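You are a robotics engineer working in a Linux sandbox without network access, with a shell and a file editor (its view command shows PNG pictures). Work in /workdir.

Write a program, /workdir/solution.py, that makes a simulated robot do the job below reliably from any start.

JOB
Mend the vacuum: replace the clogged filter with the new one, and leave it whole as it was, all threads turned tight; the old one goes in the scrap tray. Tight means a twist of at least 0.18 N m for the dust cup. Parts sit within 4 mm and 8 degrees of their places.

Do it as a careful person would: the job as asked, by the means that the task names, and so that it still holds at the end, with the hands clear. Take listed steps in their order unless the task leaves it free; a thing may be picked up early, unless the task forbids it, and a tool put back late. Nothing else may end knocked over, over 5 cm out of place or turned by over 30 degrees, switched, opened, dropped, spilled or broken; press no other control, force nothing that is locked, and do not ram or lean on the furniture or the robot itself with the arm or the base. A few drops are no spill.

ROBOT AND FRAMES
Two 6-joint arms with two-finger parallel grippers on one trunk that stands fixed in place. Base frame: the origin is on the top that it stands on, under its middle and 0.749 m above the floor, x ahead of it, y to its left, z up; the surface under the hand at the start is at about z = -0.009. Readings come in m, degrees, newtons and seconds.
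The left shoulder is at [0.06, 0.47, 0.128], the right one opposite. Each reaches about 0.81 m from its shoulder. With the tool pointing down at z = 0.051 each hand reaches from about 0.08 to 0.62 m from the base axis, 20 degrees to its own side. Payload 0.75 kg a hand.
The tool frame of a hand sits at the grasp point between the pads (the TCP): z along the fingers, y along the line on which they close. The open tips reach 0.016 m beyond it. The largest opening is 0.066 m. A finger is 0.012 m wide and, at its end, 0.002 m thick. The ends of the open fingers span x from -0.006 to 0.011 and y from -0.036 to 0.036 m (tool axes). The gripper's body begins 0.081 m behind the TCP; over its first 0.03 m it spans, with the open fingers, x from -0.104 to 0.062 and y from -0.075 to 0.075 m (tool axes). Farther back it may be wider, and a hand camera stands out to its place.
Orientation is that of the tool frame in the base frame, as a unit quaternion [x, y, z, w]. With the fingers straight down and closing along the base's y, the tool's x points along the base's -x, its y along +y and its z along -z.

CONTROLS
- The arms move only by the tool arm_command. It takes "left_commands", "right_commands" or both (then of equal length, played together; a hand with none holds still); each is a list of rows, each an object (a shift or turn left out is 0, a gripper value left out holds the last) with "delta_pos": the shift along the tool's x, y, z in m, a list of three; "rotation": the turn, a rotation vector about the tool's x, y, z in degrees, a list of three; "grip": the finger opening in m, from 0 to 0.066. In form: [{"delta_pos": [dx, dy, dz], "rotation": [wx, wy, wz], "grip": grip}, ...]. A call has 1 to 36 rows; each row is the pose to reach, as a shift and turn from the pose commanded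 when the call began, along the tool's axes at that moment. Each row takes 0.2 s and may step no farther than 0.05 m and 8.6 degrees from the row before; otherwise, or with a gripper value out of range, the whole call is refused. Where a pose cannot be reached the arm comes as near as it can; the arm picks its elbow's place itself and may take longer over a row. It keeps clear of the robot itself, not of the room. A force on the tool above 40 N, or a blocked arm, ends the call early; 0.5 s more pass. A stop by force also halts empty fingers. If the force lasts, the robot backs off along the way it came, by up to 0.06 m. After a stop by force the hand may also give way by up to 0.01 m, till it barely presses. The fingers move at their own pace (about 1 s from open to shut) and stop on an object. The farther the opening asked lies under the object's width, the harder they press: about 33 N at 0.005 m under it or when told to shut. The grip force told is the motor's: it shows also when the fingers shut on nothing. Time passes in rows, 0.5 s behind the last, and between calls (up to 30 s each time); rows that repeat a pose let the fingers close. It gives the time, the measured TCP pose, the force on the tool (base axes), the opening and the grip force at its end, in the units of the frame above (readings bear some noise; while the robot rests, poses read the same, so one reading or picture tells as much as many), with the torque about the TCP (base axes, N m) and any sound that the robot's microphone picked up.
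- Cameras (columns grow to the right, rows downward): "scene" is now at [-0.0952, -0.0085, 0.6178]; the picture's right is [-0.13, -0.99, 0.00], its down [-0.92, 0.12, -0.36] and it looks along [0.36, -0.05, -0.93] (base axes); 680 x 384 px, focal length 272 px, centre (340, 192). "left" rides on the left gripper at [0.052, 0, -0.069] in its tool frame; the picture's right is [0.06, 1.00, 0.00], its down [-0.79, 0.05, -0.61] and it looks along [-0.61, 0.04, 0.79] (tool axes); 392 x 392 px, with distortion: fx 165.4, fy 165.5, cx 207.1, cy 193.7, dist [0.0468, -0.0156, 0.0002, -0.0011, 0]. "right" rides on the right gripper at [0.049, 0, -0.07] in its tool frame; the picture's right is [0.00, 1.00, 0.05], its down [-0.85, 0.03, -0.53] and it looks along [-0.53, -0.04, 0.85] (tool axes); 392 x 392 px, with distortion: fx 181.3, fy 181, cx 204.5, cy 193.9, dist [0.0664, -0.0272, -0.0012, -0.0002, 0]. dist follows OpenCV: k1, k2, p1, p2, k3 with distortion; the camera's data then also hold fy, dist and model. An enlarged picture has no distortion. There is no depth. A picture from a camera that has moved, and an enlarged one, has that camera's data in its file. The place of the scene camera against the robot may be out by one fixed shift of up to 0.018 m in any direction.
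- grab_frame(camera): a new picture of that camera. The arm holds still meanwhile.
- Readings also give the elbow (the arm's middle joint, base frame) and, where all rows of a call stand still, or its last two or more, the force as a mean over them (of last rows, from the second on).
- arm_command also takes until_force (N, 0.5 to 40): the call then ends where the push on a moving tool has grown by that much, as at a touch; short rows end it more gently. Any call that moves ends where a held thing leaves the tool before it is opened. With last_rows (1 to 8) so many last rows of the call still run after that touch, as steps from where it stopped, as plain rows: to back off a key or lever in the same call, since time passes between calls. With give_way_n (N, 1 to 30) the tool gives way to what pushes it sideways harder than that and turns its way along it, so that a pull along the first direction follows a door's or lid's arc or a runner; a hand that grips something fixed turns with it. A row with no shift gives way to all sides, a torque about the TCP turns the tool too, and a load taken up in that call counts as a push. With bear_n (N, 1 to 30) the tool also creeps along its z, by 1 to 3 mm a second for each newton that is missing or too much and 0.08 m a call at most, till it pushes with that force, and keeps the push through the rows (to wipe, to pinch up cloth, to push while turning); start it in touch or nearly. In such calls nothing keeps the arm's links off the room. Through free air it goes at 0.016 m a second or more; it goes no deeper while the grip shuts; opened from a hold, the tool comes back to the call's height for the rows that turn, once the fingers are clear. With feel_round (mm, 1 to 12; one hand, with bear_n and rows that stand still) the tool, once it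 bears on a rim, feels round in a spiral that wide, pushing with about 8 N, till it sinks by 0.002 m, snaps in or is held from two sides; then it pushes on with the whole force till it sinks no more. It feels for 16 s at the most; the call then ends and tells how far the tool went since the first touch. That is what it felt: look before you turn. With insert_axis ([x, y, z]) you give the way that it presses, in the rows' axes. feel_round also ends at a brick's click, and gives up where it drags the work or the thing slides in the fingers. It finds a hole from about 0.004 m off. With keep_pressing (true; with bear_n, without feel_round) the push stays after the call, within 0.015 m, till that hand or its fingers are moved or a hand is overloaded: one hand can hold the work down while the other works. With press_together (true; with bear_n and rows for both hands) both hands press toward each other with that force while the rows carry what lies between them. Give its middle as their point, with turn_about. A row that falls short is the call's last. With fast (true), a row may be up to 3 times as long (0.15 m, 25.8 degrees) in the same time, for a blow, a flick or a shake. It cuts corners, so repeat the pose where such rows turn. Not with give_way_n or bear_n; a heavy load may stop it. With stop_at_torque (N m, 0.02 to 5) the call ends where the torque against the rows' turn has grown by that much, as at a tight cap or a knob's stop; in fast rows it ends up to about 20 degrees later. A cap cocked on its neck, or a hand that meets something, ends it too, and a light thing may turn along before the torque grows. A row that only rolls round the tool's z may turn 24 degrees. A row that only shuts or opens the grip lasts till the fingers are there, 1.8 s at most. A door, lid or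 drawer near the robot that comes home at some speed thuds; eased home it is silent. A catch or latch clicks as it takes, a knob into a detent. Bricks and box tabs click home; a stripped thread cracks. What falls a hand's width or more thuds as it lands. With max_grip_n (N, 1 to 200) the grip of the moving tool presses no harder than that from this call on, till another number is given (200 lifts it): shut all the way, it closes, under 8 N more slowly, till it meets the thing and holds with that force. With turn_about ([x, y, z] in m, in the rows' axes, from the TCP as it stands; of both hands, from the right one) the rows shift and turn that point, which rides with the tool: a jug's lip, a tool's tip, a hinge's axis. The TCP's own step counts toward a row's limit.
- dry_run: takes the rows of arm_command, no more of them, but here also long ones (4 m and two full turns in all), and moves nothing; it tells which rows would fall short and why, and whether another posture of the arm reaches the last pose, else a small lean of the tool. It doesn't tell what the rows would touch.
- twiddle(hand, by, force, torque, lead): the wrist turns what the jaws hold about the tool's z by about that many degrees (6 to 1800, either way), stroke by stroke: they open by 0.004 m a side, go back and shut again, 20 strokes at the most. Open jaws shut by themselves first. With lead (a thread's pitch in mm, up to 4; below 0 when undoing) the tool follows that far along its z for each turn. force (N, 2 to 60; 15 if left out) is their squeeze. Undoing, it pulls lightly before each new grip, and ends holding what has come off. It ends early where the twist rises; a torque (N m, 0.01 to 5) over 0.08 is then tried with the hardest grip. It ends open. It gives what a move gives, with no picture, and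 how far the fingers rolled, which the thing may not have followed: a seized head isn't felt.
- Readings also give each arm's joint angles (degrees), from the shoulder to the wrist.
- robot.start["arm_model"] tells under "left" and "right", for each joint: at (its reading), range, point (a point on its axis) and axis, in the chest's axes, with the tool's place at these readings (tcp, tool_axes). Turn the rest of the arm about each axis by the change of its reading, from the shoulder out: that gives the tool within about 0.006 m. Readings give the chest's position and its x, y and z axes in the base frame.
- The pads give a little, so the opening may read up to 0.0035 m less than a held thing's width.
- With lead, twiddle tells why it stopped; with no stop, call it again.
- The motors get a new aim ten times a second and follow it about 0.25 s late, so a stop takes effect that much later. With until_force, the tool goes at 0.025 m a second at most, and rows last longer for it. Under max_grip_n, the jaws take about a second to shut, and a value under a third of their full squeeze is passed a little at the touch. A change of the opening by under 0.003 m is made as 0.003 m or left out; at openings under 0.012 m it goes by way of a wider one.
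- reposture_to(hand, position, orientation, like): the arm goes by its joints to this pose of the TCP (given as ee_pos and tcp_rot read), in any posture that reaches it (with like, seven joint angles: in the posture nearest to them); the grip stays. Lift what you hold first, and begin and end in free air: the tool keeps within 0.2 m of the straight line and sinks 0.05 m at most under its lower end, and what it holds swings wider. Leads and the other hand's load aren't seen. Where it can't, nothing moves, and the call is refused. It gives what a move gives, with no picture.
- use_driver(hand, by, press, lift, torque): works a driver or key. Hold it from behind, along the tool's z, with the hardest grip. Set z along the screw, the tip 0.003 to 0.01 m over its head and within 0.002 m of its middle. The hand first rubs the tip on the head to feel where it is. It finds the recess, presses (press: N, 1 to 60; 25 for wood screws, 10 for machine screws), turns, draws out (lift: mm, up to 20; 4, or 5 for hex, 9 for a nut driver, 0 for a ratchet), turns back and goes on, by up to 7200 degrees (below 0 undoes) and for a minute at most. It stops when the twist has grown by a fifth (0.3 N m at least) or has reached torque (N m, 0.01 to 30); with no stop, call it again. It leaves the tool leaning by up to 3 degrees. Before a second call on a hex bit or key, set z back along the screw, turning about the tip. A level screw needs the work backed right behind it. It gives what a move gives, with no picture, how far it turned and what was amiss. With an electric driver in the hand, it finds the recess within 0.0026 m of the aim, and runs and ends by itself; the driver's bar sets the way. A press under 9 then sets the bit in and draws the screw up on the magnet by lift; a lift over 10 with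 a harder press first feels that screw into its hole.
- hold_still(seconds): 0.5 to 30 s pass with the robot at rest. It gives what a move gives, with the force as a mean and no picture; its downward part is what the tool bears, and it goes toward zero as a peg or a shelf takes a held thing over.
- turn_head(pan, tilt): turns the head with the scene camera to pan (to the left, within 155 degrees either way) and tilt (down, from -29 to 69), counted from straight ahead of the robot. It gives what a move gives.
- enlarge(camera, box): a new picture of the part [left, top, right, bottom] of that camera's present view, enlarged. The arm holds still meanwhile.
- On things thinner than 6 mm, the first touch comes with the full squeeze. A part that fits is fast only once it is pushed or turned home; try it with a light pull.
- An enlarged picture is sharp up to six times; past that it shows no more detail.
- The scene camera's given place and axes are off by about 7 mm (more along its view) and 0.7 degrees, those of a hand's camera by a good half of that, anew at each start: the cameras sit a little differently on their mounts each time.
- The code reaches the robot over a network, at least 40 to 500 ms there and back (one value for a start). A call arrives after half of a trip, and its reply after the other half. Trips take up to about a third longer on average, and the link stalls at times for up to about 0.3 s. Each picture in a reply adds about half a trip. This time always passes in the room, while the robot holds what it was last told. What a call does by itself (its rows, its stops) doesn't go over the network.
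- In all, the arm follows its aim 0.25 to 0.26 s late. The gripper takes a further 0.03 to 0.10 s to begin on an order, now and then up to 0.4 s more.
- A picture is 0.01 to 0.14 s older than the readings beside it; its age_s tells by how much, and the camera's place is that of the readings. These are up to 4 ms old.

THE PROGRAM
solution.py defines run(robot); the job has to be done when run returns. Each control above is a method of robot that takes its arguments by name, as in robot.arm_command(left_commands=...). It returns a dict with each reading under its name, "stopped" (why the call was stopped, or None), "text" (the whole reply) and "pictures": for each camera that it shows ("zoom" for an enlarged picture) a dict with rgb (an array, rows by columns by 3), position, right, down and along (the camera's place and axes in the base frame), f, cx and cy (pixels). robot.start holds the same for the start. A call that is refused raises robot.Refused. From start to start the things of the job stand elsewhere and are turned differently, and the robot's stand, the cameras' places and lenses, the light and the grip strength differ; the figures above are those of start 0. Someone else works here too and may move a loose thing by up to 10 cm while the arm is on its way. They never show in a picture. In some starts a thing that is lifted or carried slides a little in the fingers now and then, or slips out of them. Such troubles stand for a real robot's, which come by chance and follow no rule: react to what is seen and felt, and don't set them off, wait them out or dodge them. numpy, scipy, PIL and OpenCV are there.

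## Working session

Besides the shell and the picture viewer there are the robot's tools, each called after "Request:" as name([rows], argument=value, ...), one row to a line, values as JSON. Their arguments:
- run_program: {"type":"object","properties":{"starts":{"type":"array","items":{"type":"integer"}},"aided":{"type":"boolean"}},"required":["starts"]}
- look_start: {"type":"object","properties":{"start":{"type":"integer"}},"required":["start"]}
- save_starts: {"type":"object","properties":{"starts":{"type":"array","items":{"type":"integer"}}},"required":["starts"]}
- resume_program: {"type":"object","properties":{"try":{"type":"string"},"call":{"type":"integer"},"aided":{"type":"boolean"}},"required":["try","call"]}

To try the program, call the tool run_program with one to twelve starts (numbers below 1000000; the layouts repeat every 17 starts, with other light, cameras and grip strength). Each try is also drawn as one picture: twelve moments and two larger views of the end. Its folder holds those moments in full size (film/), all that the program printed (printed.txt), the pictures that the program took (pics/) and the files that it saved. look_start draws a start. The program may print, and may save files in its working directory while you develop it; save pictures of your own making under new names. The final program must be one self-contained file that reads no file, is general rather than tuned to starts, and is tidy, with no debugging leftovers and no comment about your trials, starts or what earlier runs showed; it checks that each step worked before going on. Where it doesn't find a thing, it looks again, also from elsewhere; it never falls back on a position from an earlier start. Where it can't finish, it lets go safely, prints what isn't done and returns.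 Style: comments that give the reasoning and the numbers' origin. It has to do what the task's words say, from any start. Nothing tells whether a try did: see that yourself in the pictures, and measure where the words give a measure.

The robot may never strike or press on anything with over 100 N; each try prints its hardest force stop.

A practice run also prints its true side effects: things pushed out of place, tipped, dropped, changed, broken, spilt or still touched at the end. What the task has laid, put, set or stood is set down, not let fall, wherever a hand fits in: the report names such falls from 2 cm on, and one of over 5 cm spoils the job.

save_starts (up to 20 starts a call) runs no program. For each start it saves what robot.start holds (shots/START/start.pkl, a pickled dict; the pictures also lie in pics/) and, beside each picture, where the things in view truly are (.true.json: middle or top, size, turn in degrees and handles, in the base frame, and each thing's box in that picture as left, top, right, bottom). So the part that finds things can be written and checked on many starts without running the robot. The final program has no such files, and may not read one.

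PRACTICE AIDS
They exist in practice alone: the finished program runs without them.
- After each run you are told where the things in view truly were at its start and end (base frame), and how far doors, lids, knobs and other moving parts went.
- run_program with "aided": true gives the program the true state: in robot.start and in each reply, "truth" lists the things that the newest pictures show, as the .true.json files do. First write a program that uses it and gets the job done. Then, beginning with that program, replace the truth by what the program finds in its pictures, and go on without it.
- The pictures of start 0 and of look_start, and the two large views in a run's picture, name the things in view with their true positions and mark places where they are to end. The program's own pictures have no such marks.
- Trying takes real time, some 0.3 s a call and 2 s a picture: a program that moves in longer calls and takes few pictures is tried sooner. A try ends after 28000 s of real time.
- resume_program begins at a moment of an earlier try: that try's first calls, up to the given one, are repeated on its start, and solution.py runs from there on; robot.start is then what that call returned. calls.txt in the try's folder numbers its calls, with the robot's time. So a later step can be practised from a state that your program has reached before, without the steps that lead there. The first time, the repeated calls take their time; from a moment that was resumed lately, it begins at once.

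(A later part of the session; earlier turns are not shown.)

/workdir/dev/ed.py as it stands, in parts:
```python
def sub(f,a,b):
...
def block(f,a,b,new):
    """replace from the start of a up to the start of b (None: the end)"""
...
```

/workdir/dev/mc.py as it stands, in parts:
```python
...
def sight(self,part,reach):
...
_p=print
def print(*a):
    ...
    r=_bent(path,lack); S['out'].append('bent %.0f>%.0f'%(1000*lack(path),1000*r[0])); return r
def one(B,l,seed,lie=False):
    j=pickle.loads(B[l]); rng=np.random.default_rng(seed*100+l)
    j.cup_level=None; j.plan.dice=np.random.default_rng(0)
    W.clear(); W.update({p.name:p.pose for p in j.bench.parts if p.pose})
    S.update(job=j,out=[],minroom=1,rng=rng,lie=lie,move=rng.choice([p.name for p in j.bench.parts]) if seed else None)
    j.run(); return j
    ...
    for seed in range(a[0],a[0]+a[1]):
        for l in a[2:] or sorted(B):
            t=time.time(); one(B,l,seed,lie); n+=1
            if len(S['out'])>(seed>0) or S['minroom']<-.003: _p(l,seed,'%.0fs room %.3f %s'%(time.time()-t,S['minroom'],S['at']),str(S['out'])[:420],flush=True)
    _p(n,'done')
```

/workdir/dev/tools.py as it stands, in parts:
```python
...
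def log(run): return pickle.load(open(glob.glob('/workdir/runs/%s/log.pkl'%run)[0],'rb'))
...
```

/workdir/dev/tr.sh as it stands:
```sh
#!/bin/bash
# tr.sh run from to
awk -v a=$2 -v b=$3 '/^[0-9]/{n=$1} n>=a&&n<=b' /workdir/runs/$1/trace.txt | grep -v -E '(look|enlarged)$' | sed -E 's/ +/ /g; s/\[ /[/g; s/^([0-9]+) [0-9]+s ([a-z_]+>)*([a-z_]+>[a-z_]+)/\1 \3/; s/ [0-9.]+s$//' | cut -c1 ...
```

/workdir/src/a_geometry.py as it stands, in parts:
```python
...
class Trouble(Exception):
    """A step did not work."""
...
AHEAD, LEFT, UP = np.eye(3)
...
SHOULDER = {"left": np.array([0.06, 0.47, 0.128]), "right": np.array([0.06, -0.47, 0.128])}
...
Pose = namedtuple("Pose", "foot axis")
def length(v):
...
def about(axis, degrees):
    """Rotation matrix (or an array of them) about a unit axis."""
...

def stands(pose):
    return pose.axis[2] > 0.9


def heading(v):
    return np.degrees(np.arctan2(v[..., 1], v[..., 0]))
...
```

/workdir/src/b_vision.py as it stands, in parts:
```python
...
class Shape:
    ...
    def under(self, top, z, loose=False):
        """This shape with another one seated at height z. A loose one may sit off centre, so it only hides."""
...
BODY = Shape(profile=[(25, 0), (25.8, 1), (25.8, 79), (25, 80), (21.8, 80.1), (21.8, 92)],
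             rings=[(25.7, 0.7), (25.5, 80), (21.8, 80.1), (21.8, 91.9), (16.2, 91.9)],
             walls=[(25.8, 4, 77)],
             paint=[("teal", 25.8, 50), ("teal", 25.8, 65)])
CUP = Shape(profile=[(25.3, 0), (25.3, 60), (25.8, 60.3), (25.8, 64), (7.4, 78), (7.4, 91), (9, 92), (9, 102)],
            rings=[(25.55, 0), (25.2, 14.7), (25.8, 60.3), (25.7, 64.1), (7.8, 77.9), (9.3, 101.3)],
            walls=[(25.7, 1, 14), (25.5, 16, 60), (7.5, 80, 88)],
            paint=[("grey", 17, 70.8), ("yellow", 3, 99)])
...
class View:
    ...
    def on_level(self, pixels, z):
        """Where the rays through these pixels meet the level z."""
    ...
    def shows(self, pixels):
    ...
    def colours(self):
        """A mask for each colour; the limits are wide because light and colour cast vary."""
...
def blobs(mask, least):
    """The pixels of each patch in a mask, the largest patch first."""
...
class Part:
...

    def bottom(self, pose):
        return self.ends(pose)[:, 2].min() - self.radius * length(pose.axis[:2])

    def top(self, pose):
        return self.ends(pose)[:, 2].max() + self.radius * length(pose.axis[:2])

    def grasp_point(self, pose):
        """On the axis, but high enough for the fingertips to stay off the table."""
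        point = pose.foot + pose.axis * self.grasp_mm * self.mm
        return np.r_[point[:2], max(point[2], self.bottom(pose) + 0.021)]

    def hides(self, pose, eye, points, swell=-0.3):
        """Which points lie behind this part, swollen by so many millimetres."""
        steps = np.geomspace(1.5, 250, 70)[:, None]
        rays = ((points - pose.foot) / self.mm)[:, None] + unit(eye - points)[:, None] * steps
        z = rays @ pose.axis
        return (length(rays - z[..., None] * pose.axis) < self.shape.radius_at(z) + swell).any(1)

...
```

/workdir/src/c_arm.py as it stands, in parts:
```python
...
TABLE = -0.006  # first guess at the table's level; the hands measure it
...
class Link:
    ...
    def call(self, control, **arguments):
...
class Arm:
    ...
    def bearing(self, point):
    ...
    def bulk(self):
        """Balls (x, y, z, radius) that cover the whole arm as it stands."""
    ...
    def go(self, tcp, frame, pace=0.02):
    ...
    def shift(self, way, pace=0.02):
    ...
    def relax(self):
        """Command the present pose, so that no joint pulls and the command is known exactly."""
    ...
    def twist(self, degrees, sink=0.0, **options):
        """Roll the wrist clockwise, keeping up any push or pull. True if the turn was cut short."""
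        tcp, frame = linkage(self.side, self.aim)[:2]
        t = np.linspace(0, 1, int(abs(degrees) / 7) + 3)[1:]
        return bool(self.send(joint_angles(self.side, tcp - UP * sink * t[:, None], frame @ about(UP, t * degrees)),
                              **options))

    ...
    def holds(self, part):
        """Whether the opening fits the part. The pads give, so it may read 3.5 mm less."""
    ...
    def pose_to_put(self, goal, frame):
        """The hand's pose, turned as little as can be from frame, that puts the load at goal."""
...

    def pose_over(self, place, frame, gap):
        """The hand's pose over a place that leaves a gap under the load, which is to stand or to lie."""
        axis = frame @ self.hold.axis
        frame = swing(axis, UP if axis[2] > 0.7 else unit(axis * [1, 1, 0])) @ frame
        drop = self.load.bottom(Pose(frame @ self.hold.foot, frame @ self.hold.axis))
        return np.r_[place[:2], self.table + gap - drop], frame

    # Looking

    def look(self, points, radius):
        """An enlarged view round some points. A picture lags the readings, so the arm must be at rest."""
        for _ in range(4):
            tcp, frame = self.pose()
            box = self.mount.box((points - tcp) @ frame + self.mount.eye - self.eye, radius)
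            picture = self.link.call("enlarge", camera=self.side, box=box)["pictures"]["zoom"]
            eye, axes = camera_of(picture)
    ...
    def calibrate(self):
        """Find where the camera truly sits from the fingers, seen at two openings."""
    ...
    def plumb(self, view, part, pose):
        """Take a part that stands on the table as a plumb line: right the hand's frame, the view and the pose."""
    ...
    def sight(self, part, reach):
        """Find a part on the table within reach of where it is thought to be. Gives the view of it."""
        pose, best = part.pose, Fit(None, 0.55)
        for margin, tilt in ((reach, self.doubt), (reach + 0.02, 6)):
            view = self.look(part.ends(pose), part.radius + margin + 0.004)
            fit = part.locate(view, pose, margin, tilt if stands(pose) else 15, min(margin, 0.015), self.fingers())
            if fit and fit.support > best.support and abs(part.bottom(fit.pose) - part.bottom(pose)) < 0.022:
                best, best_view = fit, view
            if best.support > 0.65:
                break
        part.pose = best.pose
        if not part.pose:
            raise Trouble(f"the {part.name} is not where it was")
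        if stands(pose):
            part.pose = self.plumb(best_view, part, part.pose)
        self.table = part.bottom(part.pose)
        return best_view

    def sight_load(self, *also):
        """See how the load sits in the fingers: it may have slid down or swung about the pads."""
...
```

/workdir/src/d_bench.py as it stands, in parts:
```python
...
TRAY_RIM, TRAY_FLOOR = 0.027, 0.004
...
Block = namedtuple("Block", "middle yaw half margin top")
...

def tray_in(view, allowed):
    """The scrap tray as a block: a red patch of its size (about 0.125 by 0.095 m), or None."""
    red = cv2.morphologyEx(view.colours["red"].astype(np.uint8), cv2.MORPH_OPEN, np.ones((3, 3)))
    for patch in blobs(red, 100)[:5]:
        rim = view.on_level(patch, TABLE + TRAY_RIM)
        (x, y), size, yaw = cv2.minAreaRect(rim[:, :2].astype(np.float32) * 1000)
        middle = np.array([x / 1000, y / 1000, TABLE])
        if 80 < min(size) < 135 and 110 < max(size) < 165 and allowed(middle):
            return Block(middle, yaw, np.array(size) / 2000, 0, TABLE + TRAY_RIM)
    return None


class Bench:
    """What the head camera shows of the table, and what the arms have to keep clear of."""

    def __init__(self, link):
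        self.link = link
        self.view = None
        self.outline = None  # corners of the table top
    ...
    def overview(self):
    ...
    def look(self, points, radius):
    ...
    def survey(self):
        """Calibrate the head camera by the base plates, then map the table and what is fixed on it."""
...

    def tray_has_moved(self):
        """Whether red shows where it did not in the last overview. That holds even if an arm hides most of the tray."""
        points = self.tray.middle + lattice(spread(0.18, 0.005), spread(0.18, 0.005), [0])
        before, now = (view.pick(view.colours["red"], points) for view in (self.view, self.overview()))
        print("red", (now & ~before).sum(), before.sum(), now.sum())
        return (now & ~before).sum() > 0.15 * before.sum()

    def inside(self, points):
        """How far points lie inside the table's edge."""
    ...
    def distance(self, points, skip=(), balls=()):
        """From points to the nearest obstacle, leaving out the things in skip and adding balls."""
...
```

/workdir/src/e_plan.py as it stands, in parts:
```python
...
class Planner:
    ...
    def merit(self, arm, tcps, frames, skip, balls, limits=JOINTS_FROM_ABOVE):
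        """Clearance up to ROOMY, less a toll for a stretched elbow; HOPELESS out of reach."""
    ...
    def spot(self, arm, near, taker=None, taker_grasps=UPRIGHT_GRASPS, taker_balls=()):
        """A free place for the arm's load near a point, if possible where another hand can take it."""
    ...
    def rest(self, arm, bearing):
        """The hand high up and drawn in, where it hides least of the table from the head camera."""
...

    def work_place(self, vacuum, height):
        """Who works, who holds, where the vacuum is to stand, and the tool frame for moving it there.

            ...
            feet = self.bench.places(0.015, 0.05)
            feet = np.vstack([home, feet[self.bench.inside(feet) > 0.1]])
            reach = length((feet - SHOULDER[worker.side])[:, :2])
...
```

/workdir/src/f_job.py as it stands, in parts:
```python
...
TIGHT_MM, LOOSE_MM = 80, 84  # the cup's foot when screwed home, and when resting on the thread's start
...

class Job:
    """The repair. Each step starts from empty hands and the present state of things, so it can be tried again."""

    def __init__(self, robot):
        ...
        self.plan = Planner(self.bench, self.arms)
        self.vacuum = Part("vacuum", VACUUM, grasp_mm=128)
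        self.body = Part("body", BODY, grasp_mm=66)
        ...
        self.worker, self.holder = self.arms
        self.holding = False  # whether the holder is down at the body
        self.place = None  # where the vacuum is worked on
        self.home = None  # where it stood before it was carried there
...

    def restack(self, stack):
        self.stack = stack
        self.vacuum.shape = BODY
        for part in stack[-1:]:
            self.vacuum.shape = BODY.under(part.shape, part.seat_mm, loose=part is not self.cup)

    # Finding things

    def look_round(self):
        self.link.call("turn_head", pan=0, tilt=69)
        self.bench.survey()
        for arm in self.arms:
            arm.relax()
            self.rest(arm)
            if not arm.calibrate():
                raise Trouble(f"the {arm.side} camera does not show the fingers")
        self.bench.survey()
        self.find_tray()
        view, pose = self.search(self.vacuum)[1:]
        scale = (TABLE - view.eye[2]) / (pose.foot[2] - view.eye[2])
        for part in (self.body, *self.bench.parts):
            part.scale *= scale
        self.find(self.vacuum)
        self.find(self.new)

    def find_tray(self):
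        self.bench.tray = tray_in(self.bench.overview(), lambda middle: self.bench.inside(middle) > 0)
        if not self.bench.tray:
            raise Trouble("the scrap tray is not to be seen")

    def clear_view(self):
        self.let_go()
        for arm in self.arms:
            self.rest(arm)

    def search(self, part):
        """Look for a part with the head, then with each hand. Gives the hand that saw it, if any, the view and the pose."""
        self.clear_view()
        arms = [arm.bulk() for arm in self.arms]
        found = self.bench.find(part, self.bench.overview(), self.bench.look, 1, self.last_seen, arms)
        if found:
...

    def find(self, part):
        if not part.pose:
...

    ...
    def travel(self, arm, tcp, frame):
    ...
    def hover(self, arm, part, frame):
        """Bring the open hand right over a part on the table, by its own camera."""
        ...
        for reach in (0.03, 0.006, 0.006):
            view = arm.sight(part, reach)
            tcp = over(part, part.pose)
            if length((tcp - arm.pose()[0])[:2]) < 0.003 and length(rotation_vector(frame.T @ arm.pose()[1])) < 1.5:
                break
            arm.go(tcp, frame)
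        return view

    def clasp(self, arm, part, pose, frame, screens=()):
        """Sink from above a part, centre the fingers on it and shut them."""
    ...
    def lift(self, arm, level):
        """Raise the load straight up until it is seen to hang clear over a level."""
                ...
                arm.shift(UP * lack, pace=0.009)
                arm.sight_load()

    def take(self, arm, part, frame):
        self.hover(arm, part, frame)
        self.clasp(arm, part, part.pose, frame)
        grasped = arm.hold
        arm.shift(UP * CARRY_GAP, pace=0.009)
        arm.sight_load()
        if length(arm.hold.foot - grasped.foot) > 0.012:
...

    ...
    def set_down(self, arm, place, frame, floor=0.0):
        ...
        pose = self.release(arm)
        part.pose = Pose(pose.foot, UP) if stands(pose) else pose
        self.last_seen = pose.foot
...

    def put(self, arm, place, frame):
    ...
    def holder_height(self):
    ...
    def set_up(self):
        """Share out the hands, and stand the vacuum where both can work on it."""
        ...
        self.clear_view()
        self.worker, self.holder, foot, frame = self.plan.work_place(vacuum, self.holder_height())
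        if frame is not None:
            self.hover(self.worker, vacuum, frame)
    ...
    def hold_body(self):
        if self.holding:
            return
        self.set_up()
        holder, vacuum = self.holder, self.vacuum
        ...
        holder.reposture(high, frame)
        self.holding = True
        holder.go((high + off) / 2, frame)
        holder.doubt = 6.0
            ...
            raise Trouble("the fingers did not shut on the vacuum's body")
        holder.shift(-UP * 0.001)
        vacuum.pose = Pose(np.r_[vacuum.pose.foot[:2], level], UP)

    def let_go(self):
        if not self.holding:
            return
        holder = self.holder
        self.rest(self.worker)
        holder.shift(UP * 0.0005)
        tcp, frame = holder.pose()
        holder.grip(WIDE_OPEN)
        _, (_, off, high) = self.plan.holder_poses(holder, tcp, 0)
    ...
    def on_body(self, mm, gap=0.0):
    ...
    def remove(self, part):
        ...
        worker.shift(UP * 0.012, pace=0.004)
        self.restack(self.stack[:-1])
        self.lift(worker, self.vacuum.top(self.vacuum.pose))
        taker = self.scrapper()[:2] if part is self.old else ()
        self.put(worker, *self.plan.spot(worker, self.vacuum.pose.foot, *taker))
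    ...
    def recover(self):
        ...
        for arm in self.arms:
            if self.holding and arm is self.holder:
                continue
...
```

Request:
run_program(starts=[46,42,53,55,58,59,63,66,67,68,70,62], aided=true)

```text
start 46: the program ran to its end; ended at 762 s after 467 calls; force stops 0; side effects: none; picture: runs/025_start46/film.png
truly, at the start (base frame, m): vacuum body middle [0.1, -0.078, 0.039], turned -136.0 degrees; new filter middle [0.079, -0.186, 0.018], turned -82.0 degrees; steel filter cage middle [0.1, -0.078, 0.103], turned -136.0 degrees; dust cup middle [0.1, -0.078, 0.12], turned -35.0 degrees; scrap tray inside top [0.215, 0.225, 0.0], turned -131.0 degrees; vacuum leaflet middle [0.345, -0.17, 0.125], turned -131.0 degrees; scrap tray middle [0.215, 0.225, 0.009], turned -131.0 degrees
truly, at the end (base frame, m): vacuum body middle [0.1, -0.08, 0.039], turned -132.0 degrees; new filter middle [0.1, -0.08, 0.096], turned -66.0 degrees; steel filter cage middle [0.1, -0.08, 0.103], turned -127.0 degrees; dust cup middle [0.1, -0.08, 0.119], turned -110.0 degrees; clogged filter middle [0.208, 0.215, 0.021], turned -107.0 degrees; scrap tray inside top [0.216, 0.225, 0.0], turned -131.0 degrees; vacuum leaflet middle [0.345, -0.17, 0.125], turned -131.0 degrees; scrap tray middle [0.216, 0.225, 0.009], turned -131.0 degrees
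[53 62s] Trouble: the vacuum slid in the fingers.

start 42: the program ran to its end; ended at 908 s after 466 calls; force stops 0; side effects: none; picture: runs/025_start42/film.png
truly, at the start (base frame, m): vacuum body middle [0.136, -0.286, 0.035], turned -172.0 degrees; new filter middle [0.166, 0.082, 0.013], turned -111.0 degrees; steel filter cage middle [0.136, -0.286, 0.102], turned -172.0 degrees; dust cup middle [0.136, -0.286, 0.119], turned -172.0 degrees; clogged filter middle [0.136, -0.286, 0.095], turned -172.0 degrees; scrap tray inside top [0.313, 0.34, -0.006], turned -109.0 degrees; scrap tray middle [0.313, 0.34, 0.004], turned -109.0 degrees
truly, at the end (base frame, m): vacuum body middle [0.136, -0.289, 0.035], turned -170.0 degrees; new filter middle [0.136, -0.289, 0.095], turned -63.0 degrees; steel filter cage middle [0.137, -0.288, 0.102], turned 172.0 degrees; dust cup middle [0.136, -0.289, 0.119], turned -128.0 degrees; clogged filter middle [0.308, 0.33, 0.017], turned -162.0 degrees; scrap tray inside top [0.315, 0.339, -0.006], turned -109.0 degrees; scrap tray middle [0.315, 0.339, 0.004], turned -109.0 degrees

start 53: the program ran to its end; ended at 729 s after 365 calls; force stops 0; side effects: none; picture: runs/025_start53/film.png
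truly, at the start (base frame, m): vacuum body middle [0.174, -0.064, 0.04], turned -87.0 degrees; new filter middle [0.072, -0.117, 0.016], turned 15.0 degrees; steel filter cage middle [0.174, -0.064, 0.112], turned -87.0 degrees; dust cup middle [0.174, -0.064, 0.132], turned 39.0 degrees; clogged filter middle [0.174, -0.064, 0.105], turned -87.0 degrees; scrap tray inside top [0.437, 0.265, -0.005], turned -130.0 degrees; vacuum leaflet middle [0.39, -0.083, 0.119], turned -102.0 degrees; scrap tray middle [0.437, 0.265, 0.005], turned -130.0 degrees
truly, at the end (base frame, m): vacuum body middle [0.174, -0.064, 0.04], turned -87.0 degrees; new filter middle [0.174, -0.063, 0.105], turned 29.0 degrees; steel filter cage middle [0.173, -0.063, 0.112], turned -98.0 degrees; dust cup middle [0.174, -0.064, 0.131], turned 87.0 degrees; clogged filter middle [0.425, 0.26, 0.02], turned -33.0 degrees; scrap tray inside top [0.438, 0.265, -0.005], turned -130.0 degrees; vacuum leaflet middle [0.39, -0.083, 0.119], turned -102.0 degrees; scrap tray middle [0.438, 0.265, 0.005], turned -130.0 degrees

start 55: the program ran to its end; ended at 723 s after 407 calls; force stops 0; side effects: none; picture: runs/025_start55/film.png
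truly, at the start (base frame, m): vacuum body middle [0.232, -0.108, 0.047], turned -89.0 degrees; new filter middle [0.371, 0.039, 0.023], turned 118.0 degrees; steel filter cage middle [0.232, -0.108, 0.118], turned -89.0 degrees; dust cup middle [0.232, -0.108, 0.137], turned -11.0 degrees; clogged filter middle [0.232, -0.108, 0.111], turned -89.0 degrees; scrap tray inside top [0.301, 0.373, 0.003], turned -76.0 degrees; vacuum leaflet middle [0.524, 0.115, 0.129], turned -80.0 degrees; scrap tray middle [0.301, 0.373, 0.013], turned -76.0 degrees
truly, at the end (base frame, m): vacuum body middle [0.232, -0.11, 0.047], turned -90.0 degrees; new filter middle [0.232, -0.111, 0.111], turned 168.0 degrees; steel filter cage middle [0.232, -0.112, 0.118], turned -108.0 degrees; dust cup middle [0.232, -0.11, 0.137], turned 70.0 degrees; clogged filter middle [0.301, 0.366, 0.027], turned -36.0 degrees; scrap tray inside top [0.302, 0.373, 0.003], turned -76.0 degrees; scrap tray middle [0.302, 0.373, 0.013], turned -76.0 degrees

start 58: the program ran to its end; ended at 721 s after 422 calls; force stops 0; side effects: none; picture: runs/025_start58/film.png
truly, at the start (base frame, m): vacuum body middle [0.056, -0.216, 0.045], turned -33.0 degrees; new filter middle [0.238, -0.402, 0.022], turned 95.0 degrees; steel filter cage middle [0.056, -0.216, 0.115], turned -33.0 degrees; dust cup middle [0.056, -0.216, 0.133], turned -33.0 degrees; scrap tray inside top [0.221, 0.177, 0.002], turned -128.0 degrees; vacuum leaflet middle [0.439, -0.233, 0.123], turned -100.0 degrees; scrap tray middle [0.221, 0.177, 0.012], turned -128.0 degrees
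truly, at the end (base frame, m): vacuum body middle [0.056, -0.217, 0.045], turned -31.0 degrees; new filter middle [0.056, -0.217, 0.108], turned 144.0 degrees; steel filter cage middle [0.055, -0.217, 0.115], turned -22.0 degrees; dust cup middle [0.056, -0.217, 0.133], turned -20.0 degrees; clogged filter middle [0.21, 0.166, 0.025], turned -106.0 degrees; vacuum leaflet middle [0.439, -0.233, 0.123], turned -100.0 degrees; scrap tray middle [0.221, 0.176, 0.012], turned -128.0 degrees

start 59: the program ran to its end; ended at 738 s after 452 calls; force stops 0; side effects: none; picture: runs/025_start59/film.png
truly, at the start (base frame, m): vacuum body middle [0.136, -0.286, 0.035], turned -172.0 degrees; new filter middle [0.166, 0.082, 0.013], turned -111.0 degrees; steel filter cage middle [0.136, -0.286, 0.102], turned -172.0 degrees; dust cup middle [0.136, -0.286, 0.119], turned -172.0 degrees; clogged filter middle [0.136, -0.286, 0.095], turned -172.0 degrees; scrap tray inside top [0.313, 0.34, -0.006], turned -109.0 degrees; scrap tray middle [0.313, 0.34, 0.004], turned -109.0 degrees
truly, at the end (base frame, m): vacuum body middle [0.136, -0.287, 0.035], turned -172.0 degrees; steel filter cage middle [0.136, -0.288, 0.102], turned -162.0 degrees; dust cup middle [0.136, -0.287, 0.119], turned -129.0 degrees; clogged filter middle [0.307, 0.33, 0.017], turned 153.0 degrees; scrap tray inside top [0.315, 0.339, -0.006], turned -109.0 degrees; scrap tray middle [0.315, 0.339, 0.004], turned -109.0 degrees

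start 63: the program ran to its end; ended at 806 s after 457 calls; force stops 0; side effects: none; picture: runs/025_start63/film.png
truly, at the start (base frame, m): vacuum body middle [0.1, -0.078, 0.039], turned -136.0 degrees; new filter middle [0.079, -0.186, 0.018], turned -82.0 degrees; dust cup middle [0.1, -0.078, 0.12], turned -35.0 degrees; scrap tray inside top [0.215, 0.225, 0.0], turned -131.0 degrees; vacuum leaflet middle [0.345, -0.17, 0.125], turned -131.0 degrees; scrap tray middle [0.215, 0.225, 0.009], turned -131.0 degrees
truly, at the end (base frame, m): vacuum body middle [0.1, -0.079, 0.039], turned -137.0 degrees; new filter middle [0.1, -0.079, 0.096], turned -69.0 degrees; steel filter cage middle [0.1, -0.078, 0.103], turned -128.0 degrees; dust cup middle [0.1, -0.079, 0.119], turned -130.0 degrees; clogged filter middle [0.207, 0.211, 0.021], turned -102.0 degrees; scrap tray inside top [0.216, 0.224, 0.0], turned -131.0 degrees; vacuum leaflet middle [0.345, -0.17, 0.125], turned -131.0 degrees; scrap tray middle [0.216, 0.224, 0.009], turned -131.0 degrees
[49 59s] Trouble: the vacuum slid in the fingers.

start 66: the program ran to its end; ended at 761 s after 446 calls; force stops 0; side effects: none; picture: runs/025_start66/film.png
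truly, at the start (base frame, m): vacuum body middle [0.46, -0.122, 0.036], turned -179.0 degrees; new filter middle [0.253, -0.272, 0.013], turned -160.0 degrees; steel filter cage middle [0.46, -0.122, 0.102], turned -179.0 degrees; dust cup middle [0.46, -0.122, 0.12], turned -139.0 degrees; clogged filter middle [0.46, -0.122, 0.096], turned -179.0 degrees; scrap tray inside top [0.175, -0.075, -0.005], turned 139.0 degrees; scrap tray middle [0.175, -0.075, 0.004], turned 139.0 degrees; vacuum leaflet middle [0.648, -0.067, 0.115], turned -97.0 degrees
truly, at the end (base frame, m): vacuum body middle [0.459, -0.128, 0.036], turned 178.0 degrees; new filter middle [0.459, -0.128, 0.096], turned -56.0 degrees; steel filter cage middle [0.458, -0.128, 0.102], turned -176.0 degrees; dust cup middle [0.459, -0.128, 0.119], turned -153.0 degrees; clogged filter middle [0.172, -0.076, 0.017], turned 131.0 degrees; scrap tray inside top [0.175, -0.075, -0.005], turned 139.0 degrees

start 67: the program ran to its end; ended at 849 s after 432 calls; force stops 0; side effects: none; picture: runs/025_start67/film.png
truly, at the start (base frame, m): vacuum body middle [0.298, -0.003, 0.042], turned -81.0 degrees; new filter middle [0.286, -0.196, 0.02], turned -50.0 degrees; steel filter cage middle [0.298, -0.003, 0.108], turned -81.0 degrees; dust cup middle [0.298, -0.003, 0.126], turned 6.0 degrees; clogged filter middle [0.298, -0.003, 0.102], turned -81.0 degrees; scrap tray inside top [0.109, 0.183, 0.001], turned -89.0 degrees; vacuum leaflet middle [0.519, -0.044, 0.127], turned -100.0 degrees; scrap tray middle [0.109, 0.183, 0.011], turned -89.0 degrees
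truly, at the end (base frame, m): vacuum body middle [0.296, -0.008, 0.042], turned -82.0 degrees; steel filter cage middle [0.296, -0.008, 0.108], turned -85.0 degrees; dust cup middle [0.296, -0.008, 0.125], turned 25.0 degrees; clogged filter middle [0.114, 0.179, 0.024], turned -83.0 degrees; scrap tray inside top [0.109, 0.181, 0.001], turned -89.0 degrees

start 68: the program ran to its end; ended at 764 s after 427 calls; force stops 0; side effects: none; picture: runs/025_start68/film.png
truly, at the start (base frame, m): vacuum body middle [0.078, 0.271, 0.038], turned 139.0 degrees; new filter middle [0.064, 0.133, 0.015], turned -154.0 degrees; steel filter cage middle [0.078, 0.271, 0.108], turned 139.0 degrees; dust cup middle [0.078, 0.271, 0.127], turned -139.0 degrees; clogged filter middle [0.078, 0.271, 0.101], turned 139.0 degrees; scrap tray inside top [0.081, -0.281, -0.005], turned 94.0 degrees; scrap tray middle [0.081, -0.281, 0.005], turned 94.0 degrees
truly, at the end (base frame, m): vacuum body middle [0.078, 0.273, 0.038], turned 140.0 degrees; new filter middle [0.078, 0.272, 0.101], turned -137.0 degrees; steel filter cage middle [0.079, 0.273, 0.108], turned 124.0 degrees; dust cup middle [0.078, 0.273, 0.126], turned -63.0 degrees; clogged filter middle [0.066, -0.276, 0.019], turned -161.0 degrees; scrap tray inside top [0.081, -0.281, -0.005], turned 94.0 degrees; scrap tray middle [0.081, -0.281, 0.005], turned 94.0 degrees

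start 70: the program ran to its end; ended at 755 s after 409 calls; force stops 0; side effects: none; picture: runs/025_start70/film.png
truly, at the start (base frame, m): vacuum body middle [0.174, -0.064, 0.04], turned -87.0 degrees; new filter middle [0.072, -0.117, 0.016], turned 15.0 degrees; steel filter cage middle [0.174, -0.064, 0.112], turned -87.0 degrees; dust cup middle [0.174, -0.064, 0.132], turned 39.0 degrees; clogged filter middle [0.174, -0.064, 0.105], turned -87.0 degrees; scrap tray inside top [0.437, 0.265, -0.005], turned -130.0 degrees; vacuum leaflet middle [0.39, -0.083, 0.119], turned -102.0 degrees; scrap tray middle [0.437, 0.265, 0.005], turned -130.0 degrees
truly, at the end (base frame, m): vacuum body middle [0.175, -0.065, 0.04], turned -88.0 degrees; new filter middle [0.175, -0.064, 0.105], turned 59.0 degrees; steel filter cage middle [0.175, -0.064, 0.112], turned -91.0 degrees; dust cup middle [0.175, -0.065, 0.131], turned 87.0 degrees; clogged filter middle [0.425, 0.258, 0.02], turned -37.0 degrees; scrap tray inside top [0.437, 0.265, -0.005], turned -130.0 degrees; scrap tray middle [0.437, 0.265, 0.005], turned -130.0 degrees; vacuum leaflet middle [0.39, -0.083, 0.119], turned -102.0 degrees

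start 62: the program ran to its end; ended at 773 s after 494 calls; force stops 0; side effects: none; picture: runs/025_start62/film.png
truly, at the start (base frame, m): vacuum body middle [0.306, -0.255, 0.04], turned -122.0 degrees; new filter middle [0.286, -0.068, 0.017], turned -24.0 degrees; steel filter cage middle [0.306, -0.255, 0.108], turned -122.0 degrees; dust cup middle [0.306, -0.255, 0.126], turned -45.0 degrees; clogged filter middle [0.306, -0.255, 0.101], turned -122.0 degrees; scrap tray inside top [0.258, 0.075, -0.003], turned 166.0 degrees
truly, at the end (base frame, m): vacuum body middle [0.307, -0.257, 0.04], turned -121.0 degrees; new filter middle [0.307, -0.257, 0.101], turned -36.0 degrees; steel filter cage middle [0.307, -0.258, 0.108], turned -97.0 degrees; dust cup middle [0.307, -0.257, 0.126], turned -42.0 degrees; clogged filter middle [0.261, 0.086, 0.021], turned -108.0 degrees; scrap tray inside top [0.259, 0.074, -0.003], turned 166.0 degrees
```

```bash
cd /workdir && cat > /tmp/q.py <<'E'
exec(open('/workdir/dev/tools.py').read())
for f in sorted(glob.glob('/workdir/runs/02[45]*/log.pkl')):
    L=[e for e in pickle.load(open(f,'rb')) if e['kind']=='call']
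    free=[];top=[];back=[];mv=[]
    for e in L:
        if e['name']!='arm_command': continue
        h='left' if 'left_commands' in e['args'] else 'right'; T=e['rep'][h+'_torque'][2]
        if e['where']=='tighten>twist' and not e['rep']['stopped']: free.append(T)
        if e['where']=='tighten>top_up>twist': top.append(T)
        if e['where']=='remove>unscrew>regrip>settle>go' and len(e['args'][h+'_commands'])>15: back.append(T)
    print(f.split('/')[-2],'open-hand cw %.2f'%np.mean(back),'strokes',free,'top',top)
E
python3 /tmp/q.py; dev/tr.sh 021_start23 76 100 200 | head -40
```

```text
024_start39 open-hand cw 0.02 strokes [0.09, 0.06, 0.09, 0.07, 0.08, 0.11] top [0.36, 0.4]
024_start40 open-hand cw 0.05 strokes [0.07, 0.11, 0.04, 0.14, 0.06, 0.25] top [0.29, 0.3, 0.37, 0.33]
024_start41 open-hand cw 0.04 strokes [0.06, 0.07, 0.04, 0.04, 0.06, 0.03, 0.04] top [0.31, 0.37, 0.36]
024_start42 open-hand cw 0.02 strokes [0.09, 0.08, 0.06, 0.08, 0.06, 0.05, 0.07, 0.02] top [0.23, 0.26, 0.31, 0.35, 0.4]
024_start43 open-hand cw 0.02 strokes [0.04, 0.03, 0.1, 0.07, 0.1, 0.05, 0.05] top [0.27, 0.31, 0.39, 0.33]
024_start44 open-hand cw 0.02 strokes [0.08, 0.11, 0.05, 0.04, 0.05, 0.09] top [0.33, 0.36]
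024_start46 open-hand cw 0.03 strokes [0.08, 0.07, 0.0, 0.12, 0.05, 0.1, 0.02, 0.22] top [0.3, 0.36, 0.43]
024_start47 open-hand cw 0.03 strokes [0.1, 0.13, 0.13, 0.14, 0.03, 0.08] top [0.31, 0.36, 0.35]
024_start48 open-hand cw 0.04 strokes [0.09, 0.05, 0.04, 0.05, 0.04, 0.01, 0.03] top [0.3, 0.43, 0.39]
024_start49 open-hand cw 0.01 strokes [0.07, 0.04, 0.03, 0.08, 0.05, 0.08, 0.03, 0.13] top [0.32, 0.31, 0.34, 0.46]
024_start51 open-hand cw 0.04 strokes [0.12, 0.04, 0.1, 0.12, 0.18, 0.2] top [0.29, 0.38, 0.42]
024_start52 open-hand cw 0.04 strokes [0.06, 0.09, 0.12, 0.09, 0.06, 0.11] top [0.33, 0.39]
025_start42 open-hand cw 0.01 strokes [0.09, 0.1, 0.03, 0.11, 0.04, 0.06, 0.14, 0.1] top [0.32, 0.34, 0.37]
025_start46 open-hand cw 0.03 strokes [0.06, 0.1, 0.02, 0.04, 0.1, 0.02, 0.04, 0.26] top [0.27, 0.31, 0.4, 0.4]
025_start53 open-hand cw 0.03 strokes [0.11, 0.04, 0.06, 0.08, 0.09, 0.08] top [0.26, 0.32, 0.38, 0.41]
025_start55 open-hand cw 0.00 strokes [0.05, 0.07, 0.05, 0.0, 0.09] top [0.41, 0.38]
025_start58 open-hand cw 0.04 strokes [0.06, 0.07, 0.02, 0.01, 0.07, 0.11, 0.11] top [0.35, 0.44]
025_start59 open-hand cw 0.02 strokes [0.11, 0.08, 0.06, 0.08, 0.04, 0.04, 0.01, 0.01] top [0.37, 0.37]
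025_start62 open-hand cw 0.02 strokes [0.06, 0.08, -0.01, 0.03, 0.1, 0.06, 0.05] top [0.42, 0.5]
025_start63 open-hand cw 0.05 strokes [0.03, 0.03, 0.04, 0.11, 0.1, 0.06, 0.05] top [0.21, 0.34, 0.3, 0.38, 0.37]
025_start66 open-hand cw 0.02 strokes [0.09, 0.06, 0.02, 0.07, 0.03, 0.05, 0.02, 0.14] top [0.34, 0.33]
025_start67 open-hand cw 0.02 strokes [0.1, 0.07, 0.05, 0.03, 0.03, 0.07] top [0.36, 0.32, 0.4, 0.44]
025_start68 open-hand cw 0.05 strokes [0.07, 0.15, 0.1, 0.08, 0.04, 0.2] top [0.35, 0.34]
025_start70 open-hand cw 0.04 strokes [0.03, 0.06, 0.04, 0.03, 0.02, 0.0] top [0.29, 0.35, 0.38]
76 shift>go r [208.7 -200.4 142.5] F[1 0 -8] T-0.01 w51.2 g25 {dust cup [215 -201 146] t0 y-130.0}
77 shift>go r [208.8 -200.7 153.8] F[0 1 -9] T-0.03 w51.2 g25 {dust cup [215 -201 157] t0 y-130.0}
78 remove>go r [208.3 -200.1 212.5] F[1 1 -8] T0.01 w52.1 g25 {dust cup [214 -200 195] t2 y-131.0}
 fit dust cup: q0.27 foot [208. -199.9 161.8] d [0. 0.1 -0.1] ax [0. -0.2]
 fit dust cup: q0.73 foot [210. -200.5 141.8] d [7.7 -2.9 -20.5] ax [-2.1 0.8]
80 bring>travel r [99.2 -278.5 90.4] F[-4 -2 13] T0.1 w51.5 g25 !! None {'heard': 'thud'} {cage [119 -244 15] t89 y114.0} {dust cup [107 -276 78] t19 y151.0} {clogged filter [113 -247 13] t90 y114.0}
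 fit dust cup: q0.13 foot [99.4 -275.9 20.2] d [0. -0. 0.2] ax [0.2 -1.2]
 fit dust cup: NONE
 fit dust cup: q0.67 foot [103.7 -258.9 28. ] d [-9.1 -46. -40.7] ax [-4.3 -19.2]
## RAISED in remove>put>bring
## Trouble: the dust cup has swung in the fingers.
82 relax>reposture r [99.3 -278.7 90.2] F[2 2 -2] T0.02 w51.2 g25
 fit dust cup: q0.68 foot [104.2 -259.2 27.8] d [0.4 -0.2 -0.3] ax [-4.6 -19. ]
 fit dust cup: q0.67 foot [104.2 -259.2 27.8] d [-1.2 -7.5 -3.2] ax [-4.6 -19. ]
84 bring>travel r [60.6 -299.9 82. ] F[0 -9 -3] T-0.05 w51.5 g25 {cage [113 -231 15] t89 y98.0} {dust cup [70 -300 71] t10 y162.0} {clogged filter [106 -232 14] t90 y99.0}
 fit dust cup: q0.21 foot [61.2 -301.6 17.3] d [0.2 0.3 0.6] ax [-0.5 -0.5]
 fit dust cup: q0.65 foot [61.4 -294.3 18.4] d [0.4 -0.4 1.4] ax [-0.6 -8.4]
86 set_down>go r [60.1 -298.9 68.2] F[0 -10 -2] T-0.05 w51.5 g25 {dust cup [70 -300 58] t2 y163.0}
87 press_down>go r [60.2 -298.2 66. ] F[0 0 5] T-0.06 w51.5 g25 {dust cup [70 -300 56] t2 y163.0}
88 set_down>press_down r [60.2 -298.5 63.9] F[0 1 6] T-0.05 w51.5 g26 {dust cup [70 -300 54] t2 y163.0}
89 set_down>press_down r [60.5 -297.6 61.2] F[1 1 6] T-0.05 w51.5 g25 {dust cup [70 -299 51] t2 y163.0}
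90 set_down>press_down r [60.4 -298.2 59.6] F[1 2 10] T-0.06 w51.5 g25
91 set_down>press_down r [60.3 -297.3 59.3] F[3 3 19] T0.02 w51.5 g25
92 release>grip r [60.2 -298.3 55.8] F[0 1 6] T0.01 w66.0 g0
93 release>go r [60.8 -297.3 136.5] F[-1 1 -8] T-0.03 w66.0 g0
 fit dust cup: q0.80 foot [57.4 -299.9 -5.1] d [-3.3 0.3 -0.6] ax [1.1 -0.1]
95 rest>travel r [300. -469.3 328.8] F[-8 2 -11] T-0.03 w66.0 g0
96 shift>go l [204.3 -207.3 57. ] F[1 -6 0] T-0.05 w51.5 g25
97 let_go>grip l [202.5 -207.5 56.4] F[-1 -5 -4] T0.02 w66.0 g0
98 let_go>go l [186.4 -118.5 54. ] F[3 -14 -8] T0.08 w66.0 g0
99 let_go>go l [186. -119.1 154. ] F[0 1 -9] T0.02 w66.0 g0
100 let_go>reposture l [110.7 232.8 323.3] F[1 -1 -8] T-0.09 w66.0 g0
```

```bash
cd /workdir && cp -r src /tmp/src025 && cat > /tmp/e.py <<'E'
exec(open('/workdir/dev/ed.py').read())
# no lying parts
sub('src/a_geometry.py','''def stands(pose):
    return pose.axis[2] > 0.9


''','')
block('src/b_vision.py','    def bottom(self, pose):','    def hides(self, pose, eye, points, swell=-0.3):','''    def bottom(self, pose):
        return pose.foot[2] - self.radius * length(pose.axis[:2])

    def top(self, pose):
        return pose.foot[2] + self.height

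    def grasp_point(self, pose):
        return pose.foot + pose.axis * self.grasp_mm * self.mm

''')
block('src/c_arm.py','    def pose_over(','    # Looking','''    def pose_over(self, place, frame, gap):
        """The hand's pose over a place that leaves the load upright, with a gap under it."""
        tcp, frame = self.pose_to_put(Pose(UP * (self.table + gap), UP), frame)
        return np.r_[place[:2], tcp[2]], frame

''')
sub('src/c_arm.py','tilt if stands(pose) else 15','tilt')
sub('src/c_arm.py','abs(part.bottom(fit.pose) - part.bottom(pose)) < 0.022','abs(fit.pose.foot[2] - pose.foot[2]) < 0.022')
sub('src/c_arm.py','''        if stands(pose):
            part.pose = self.plumb(best_view, part, part.pose)
        self.table = part.bottom(part.pose)
        return best_view
''','''        part.pose = self.plumb(best_view, part, part.pose)
        self.table = part.pose.foot[2]
''')
sub('src/c_arm.py','where it is thought to be. Gives the view of it."""','where it is thought to be."""')
sub('src/c_arm.py','int(abs(degrees) / 7) + 3','int(abs(degrees) / 5.5) + 3')
sub('src/f_job.py','Pose(pose.foot, UP) if stands(pose) else pose','Pose(pose.foot, UP)')
sub('src/f_job.py','''            view = arm.sight(part, reach)
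''','''            arm.sight(part, reach)
''')
sub('src/f_job.py','''            arm.go(tcp, frame)
        return view
''','''            arm.go(tcp, frame)
''')
sub('src/f_job.py','grasp_mm=128','grasp_mm=120')
# tray
block('src/d_bench.py','def tray_in(','class Bench:','')
sub('src/d_bench.py','''    def tray_has_moved(self):
''','''    def see_tray(self):
        """Look for a red patch of the scrap tray's size, about 125 by 95 mm, or else for pieces of one."""
        view = self.overview()
        red = cv2.morphologyEx(view.colours["red"].astype(np.uint8), cv2.MORPH_OPEN, np.ones((3, 3)))
        for gap, least in ((1, 80), (31, 55)):
            for patch in blobs(cv2.morphologyEx(red, cv2.MORPH_CLOSE, np.ones((gap, gap))), 100)[:5]:
                rim = view.on_level(patch, TABLE + TRAY_RIM)
                (x, y), size, yaw = cv2.minAreaRect(rim[:, :2].astype(np.float32) * 1000)
                middle = np.array([x / 1000, y / 1000, TABLE])
                if least < min(size) < 135 and least + 30 < max(size) < 165 and self.inside(middle) > 0:
                    self.tray = Block(middle, yaw, np.array(size) / 2000, 0, TABLE + TRAY_RIM)
                    return True
        return False

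    def tray_has_moved(self):
''')
sub('src/d_bench.py','''        print("red", (now & ~before).sum(), before.sum(), now.sum())
''','')
block('src/f_job.py','    def restack(self, stack):','    def find(self, part):','''    def restack(self, stack):
        self.stack, self.vacuum.shape = stack, shape_with(stack)

    # Finding things

    def look_round(self):
        self.link.call("turn_head", pan=0, tilt=69)
        self.bench.survey()
        for arm in self.arms:
            arm.relax()
            self.rest(arm)
            if not (arm.calibrate() or any(arm.calibrate() for _ in self.lookouts([arm]))):
                raise Trouble(f"the {arm.side} camera does not show the fingers")
        self.clear_view()
        self.bench.survey()
        self.find_tray()
        # The fit gives the vacuum's distance as if it had its nominal size; standing on the table gives the true one.
        view, pose = self.search(self.vacuum)[1:]
        scale = (TABLE - view.eye[2]) / (pose.foot[2] - view.eye[2])
        for part in (self.body, *self.bench.parts):
            part.scale *= scale
        self.find(self.vacuum)
        self.find(self.new)

    def clear_view(self):
        self.let_go()
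        for arm in self.arms:
            self.rest(arm)

    def lookouts(self, arms):
        """Take these hands in turn to a few places high over the table, and give the hand at each."""
        for turn in (0, -50, 50):
            for arm in sorted(arms, key=lambda arm: length(self.last_seen - SHOULDER[arm.side])):
                tcp, frame = self.plan.rest(arm, arm.bearing(self.last_seen) + turn)
                if self.plan.merit(arm, tcp[None], frame, (), ())[0] > 0.01:
                    self.travel(arm, tcp, frame)
                    yield arm
                    self.rest(arm)

    def find_tray(self):
        if not (self.bench.see_tray() or any(self.bench.see_tray() for _ in self.lookouts(self.arms))):
            raise Trouble("the scrap tray is not to be seen")

    def search(self, part):
        """Look for a part with the head, then with the hands. Gives the hand that saw it, the view and the pose."""
        self.clear_view()
        arms = [arm.bulk() for arm in self.arms]
        found = self.bench.find(part, self.bench.overview(), self.bench.look, 1, self.last_seen, arms)
        if found:
            return None, *found
        for arm in self.lookouts(self.arms):
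            found = self.bench.find(part, arm.look([arm.pose()[0]], 1), arm.look, 6, self.last_seen, ())
            if found:
                return arm, *found
        raise Trouble(f"the {part.name} is not to be seen")

''')
sub('src/f_job.py','''class Job:
''','''def shape_with(stack):
    """The shape of the body with these parts on it, of which only the outermost shows."""
    return BODY.under(stack[-1].shape, stack[-1].seat_mm, loose=stack[-1].shape is not CUP) if stack else BODY


class Job:
''')
sub('src/f_job.py','''        self.restack(self.stack[:-1])
        self.lift(worker, self.vacuum.top(self.vacuum.pose))
''','''        self.lift(worker, self.on_body(shape_with(self.stack[:-1]).height).foot[2])
        self.restack(self.stack[:-1])
''')
sub('src/f_job.py','''        self.hover(arm, part, frame)
        self.clasp(arm, part, part.pose, frame)
''','''        self.hover(arm, part, frame)
        if length((part.pose.foot - self.last_seen)[:2]) > 0.04:  # too far for the grasp's room to be trusted
            raise Trouble(f"the {part.name} has been moved")
        self.clasp(arm, part, part.pose, frame)
''')
# holder level
sub('src/f_job.py','''        self.holding = False  # whether the holder is down at the body
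''','''        self.holder_level = None  # the height of the holder's TCP while it is down at the body
''')
sub('src/f_job.py','''        if self.holding:
            return
        self.set_up()''','''        if self.holder_level:
            return
        self.set_up()''')
sub('src/f_job.py','''        self.holding = True
''','''        self.holder_level = hold[2]
''')
sub('src/f_job.py','''        holder.shift(-UP * 0.001)
''','''        holder.shift(-UP * 0.001)
        self.holder_level = holder.pose()[0][2]
''')
sub('src/f_job.py','''        if not self.holding:
''','''        if not self.holder_level:
''')
sub('src/f_job.py','''        holder.shift(UP * 0.0005)
        tcp, frame = holder.pose()
''','''        if holder.holds(self.vacuum):  # it is to stand on the table, but not be pressed on it
            holder.shift(UP * (self.holder_level + 0.0005 - holder.pose()[0][2]), pace=0.005)
        tcp, frame = holder.pose()
''')
sub('src/f_job.py','''        self.holding = False
''','''        self.holder_level = None
''')
sub('src/f_job.py','if self.holding and arm is self.holder:','if self.holder_level and arm is self.holder:')
sub('src/f_job.py','''                arm.sight_load()
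                self.put(arm, *self.plan.spot(arm, arm.pose()[0]))
''','''                arm.sight_load()
                self.lift(arm, self.vacuum.top(self.vacuum.pose) if self.holder_level else arm.table)
                self.put(arm, *self.plan.spot(arm, arm.pose()[0]))
''')
# only a closed vacuum is carried
sub('src/f_job.py','''        self.worker, self.holder, foot, frame = self.plan.work_place(vacuum, self.holder_height())
''','''        movable = self.cup.seat_mm == TIGHT_MM  # it is carried by its cup
        self.worker, self.holder, foot, frame = self.plan.work_place(vacuum, self.holder_height(), movable)
''')
sub('src/e_plan.py','def work_place(self, vacuum, height):','def work_place(self, vacuum, height, movable):')
sub('src/e_plan.py','feet[self.bench.inside(feet) > 0.1]])','feet[(self.bench.inside(feet) > 0.1) & movable]])')
import re
s=open('/workdir/dev/mc.py').read().replace('.holding','.holder_level').replace("j.cup_level=None;","j.cup_level=j.holder_level=None; j.vacuum.grasp_mm=120; shuffle(j,rng) if lie else 0;").replace("lie=lie,move=rng.choice([p.name for p in j.bench.parts]) if seed else None","lie=False,move=rng.choice([p.name for p in j.bench.parts]) if seed and not lie else None")
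s=s.replace("def one(B","""def shuffle(j,rng):
    b=j.bench; t0=b.tray; v0,n0=j.vacuum.pose.foot,j.new.pose.foot; b.tray=j.vacuum.pose=j.new.pose=None
    def place(f0,far,r,h):
        while True:
            f=f0+about(UP,rng.uniform(0,360))[:,0]*far*rng.random()**.5
            d=min(length((f-s)[:2]) for s in SHOULDER.values())
            if f[0]>.05 and .17<d<.56 and b.inside(f)>.06 and b.distance(f+UP*np.array([[.0],[.02],[h]]),[]).min()>r: return f
    b.tray=t0._replace(middle=place(t0.middle,.15,.085,.02),yaw=rng.uniform(0,180))
    j.vacuum.pose=Pose(place(v0,.15,.05,.18),UP); j.new.pose=Pose(place(n0,.25,.035,.04),UP)
    S['lay']='tray %s vac %s new %s'%tuple(np.round(x[:2],2) for x in (b.tray.middle,j.vacuum.pose.foot,j.new.pose.foot))
def one(B""")
s=s.replace("if len(S['out'])>(seed>0) or S['minroom']<-.003: _p(l,seed,","if any(o[0].isupper() for o in S['out']) or S['minroom']<-.005: _p(l,seed,S.get('lay',''),")
s=s.replace("for l in a[2:] or sorted(B):","for l in a[2:] or {k%17:k for k in sorted(B)}.values():")
open('/workdir/dev/mc.py','w').write(s)
E
python3 /tmp/e.py; export OMP_NUM_THREADS=1 OPENBLAS_NUM_THREADS=1; (timeout 570 python3 dev/mc.py 0 4 lie > /tmp/m0.txt 2>&1 & timeout 570 python3 dev/mc.py 4 4 lie > /tmp/m1.txt 2>&1; wait); cat /tmp/m0.txt /tmp/m1.txt | cut -c1-330
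```

```text
43 2 tray [0.42 0.15] vac [0.22 0.05] new [ 0.38 -0.55] 23s room 0.044 put>bring>travel ['Trouble: the new filter is out of reach. @get_ready>stage', 'Not done: get the work place ready; take the dust cup off; take the ca']
33 2 tray [0.2  0.25] vac [0.25 0.02] new [ 0.29 -0.23] 23s room 0.019 hold_body><lambda>>go ['Trouble: the new filter is out of reach. @get_ready>stage']
43 3 tray [0.36 0.24] vac [0.33 0.02] new [ 0.29 -0.38] 27s room 0.042 take>clasp>go ['Trouble: the new filter is out of reach. @get_ready>stage', 'Not done: get the work place ready; take the dust cup off; take the ca']
68 done
42 7 tray [0.29 0.2 ] vac [ 0.06 -0.2 ] new [0.11 0.25] 16s room 0.019 hold_body><lambda>>go ['Trouble: the new filter is out of reach. @get_ready>stage']
68 done
```

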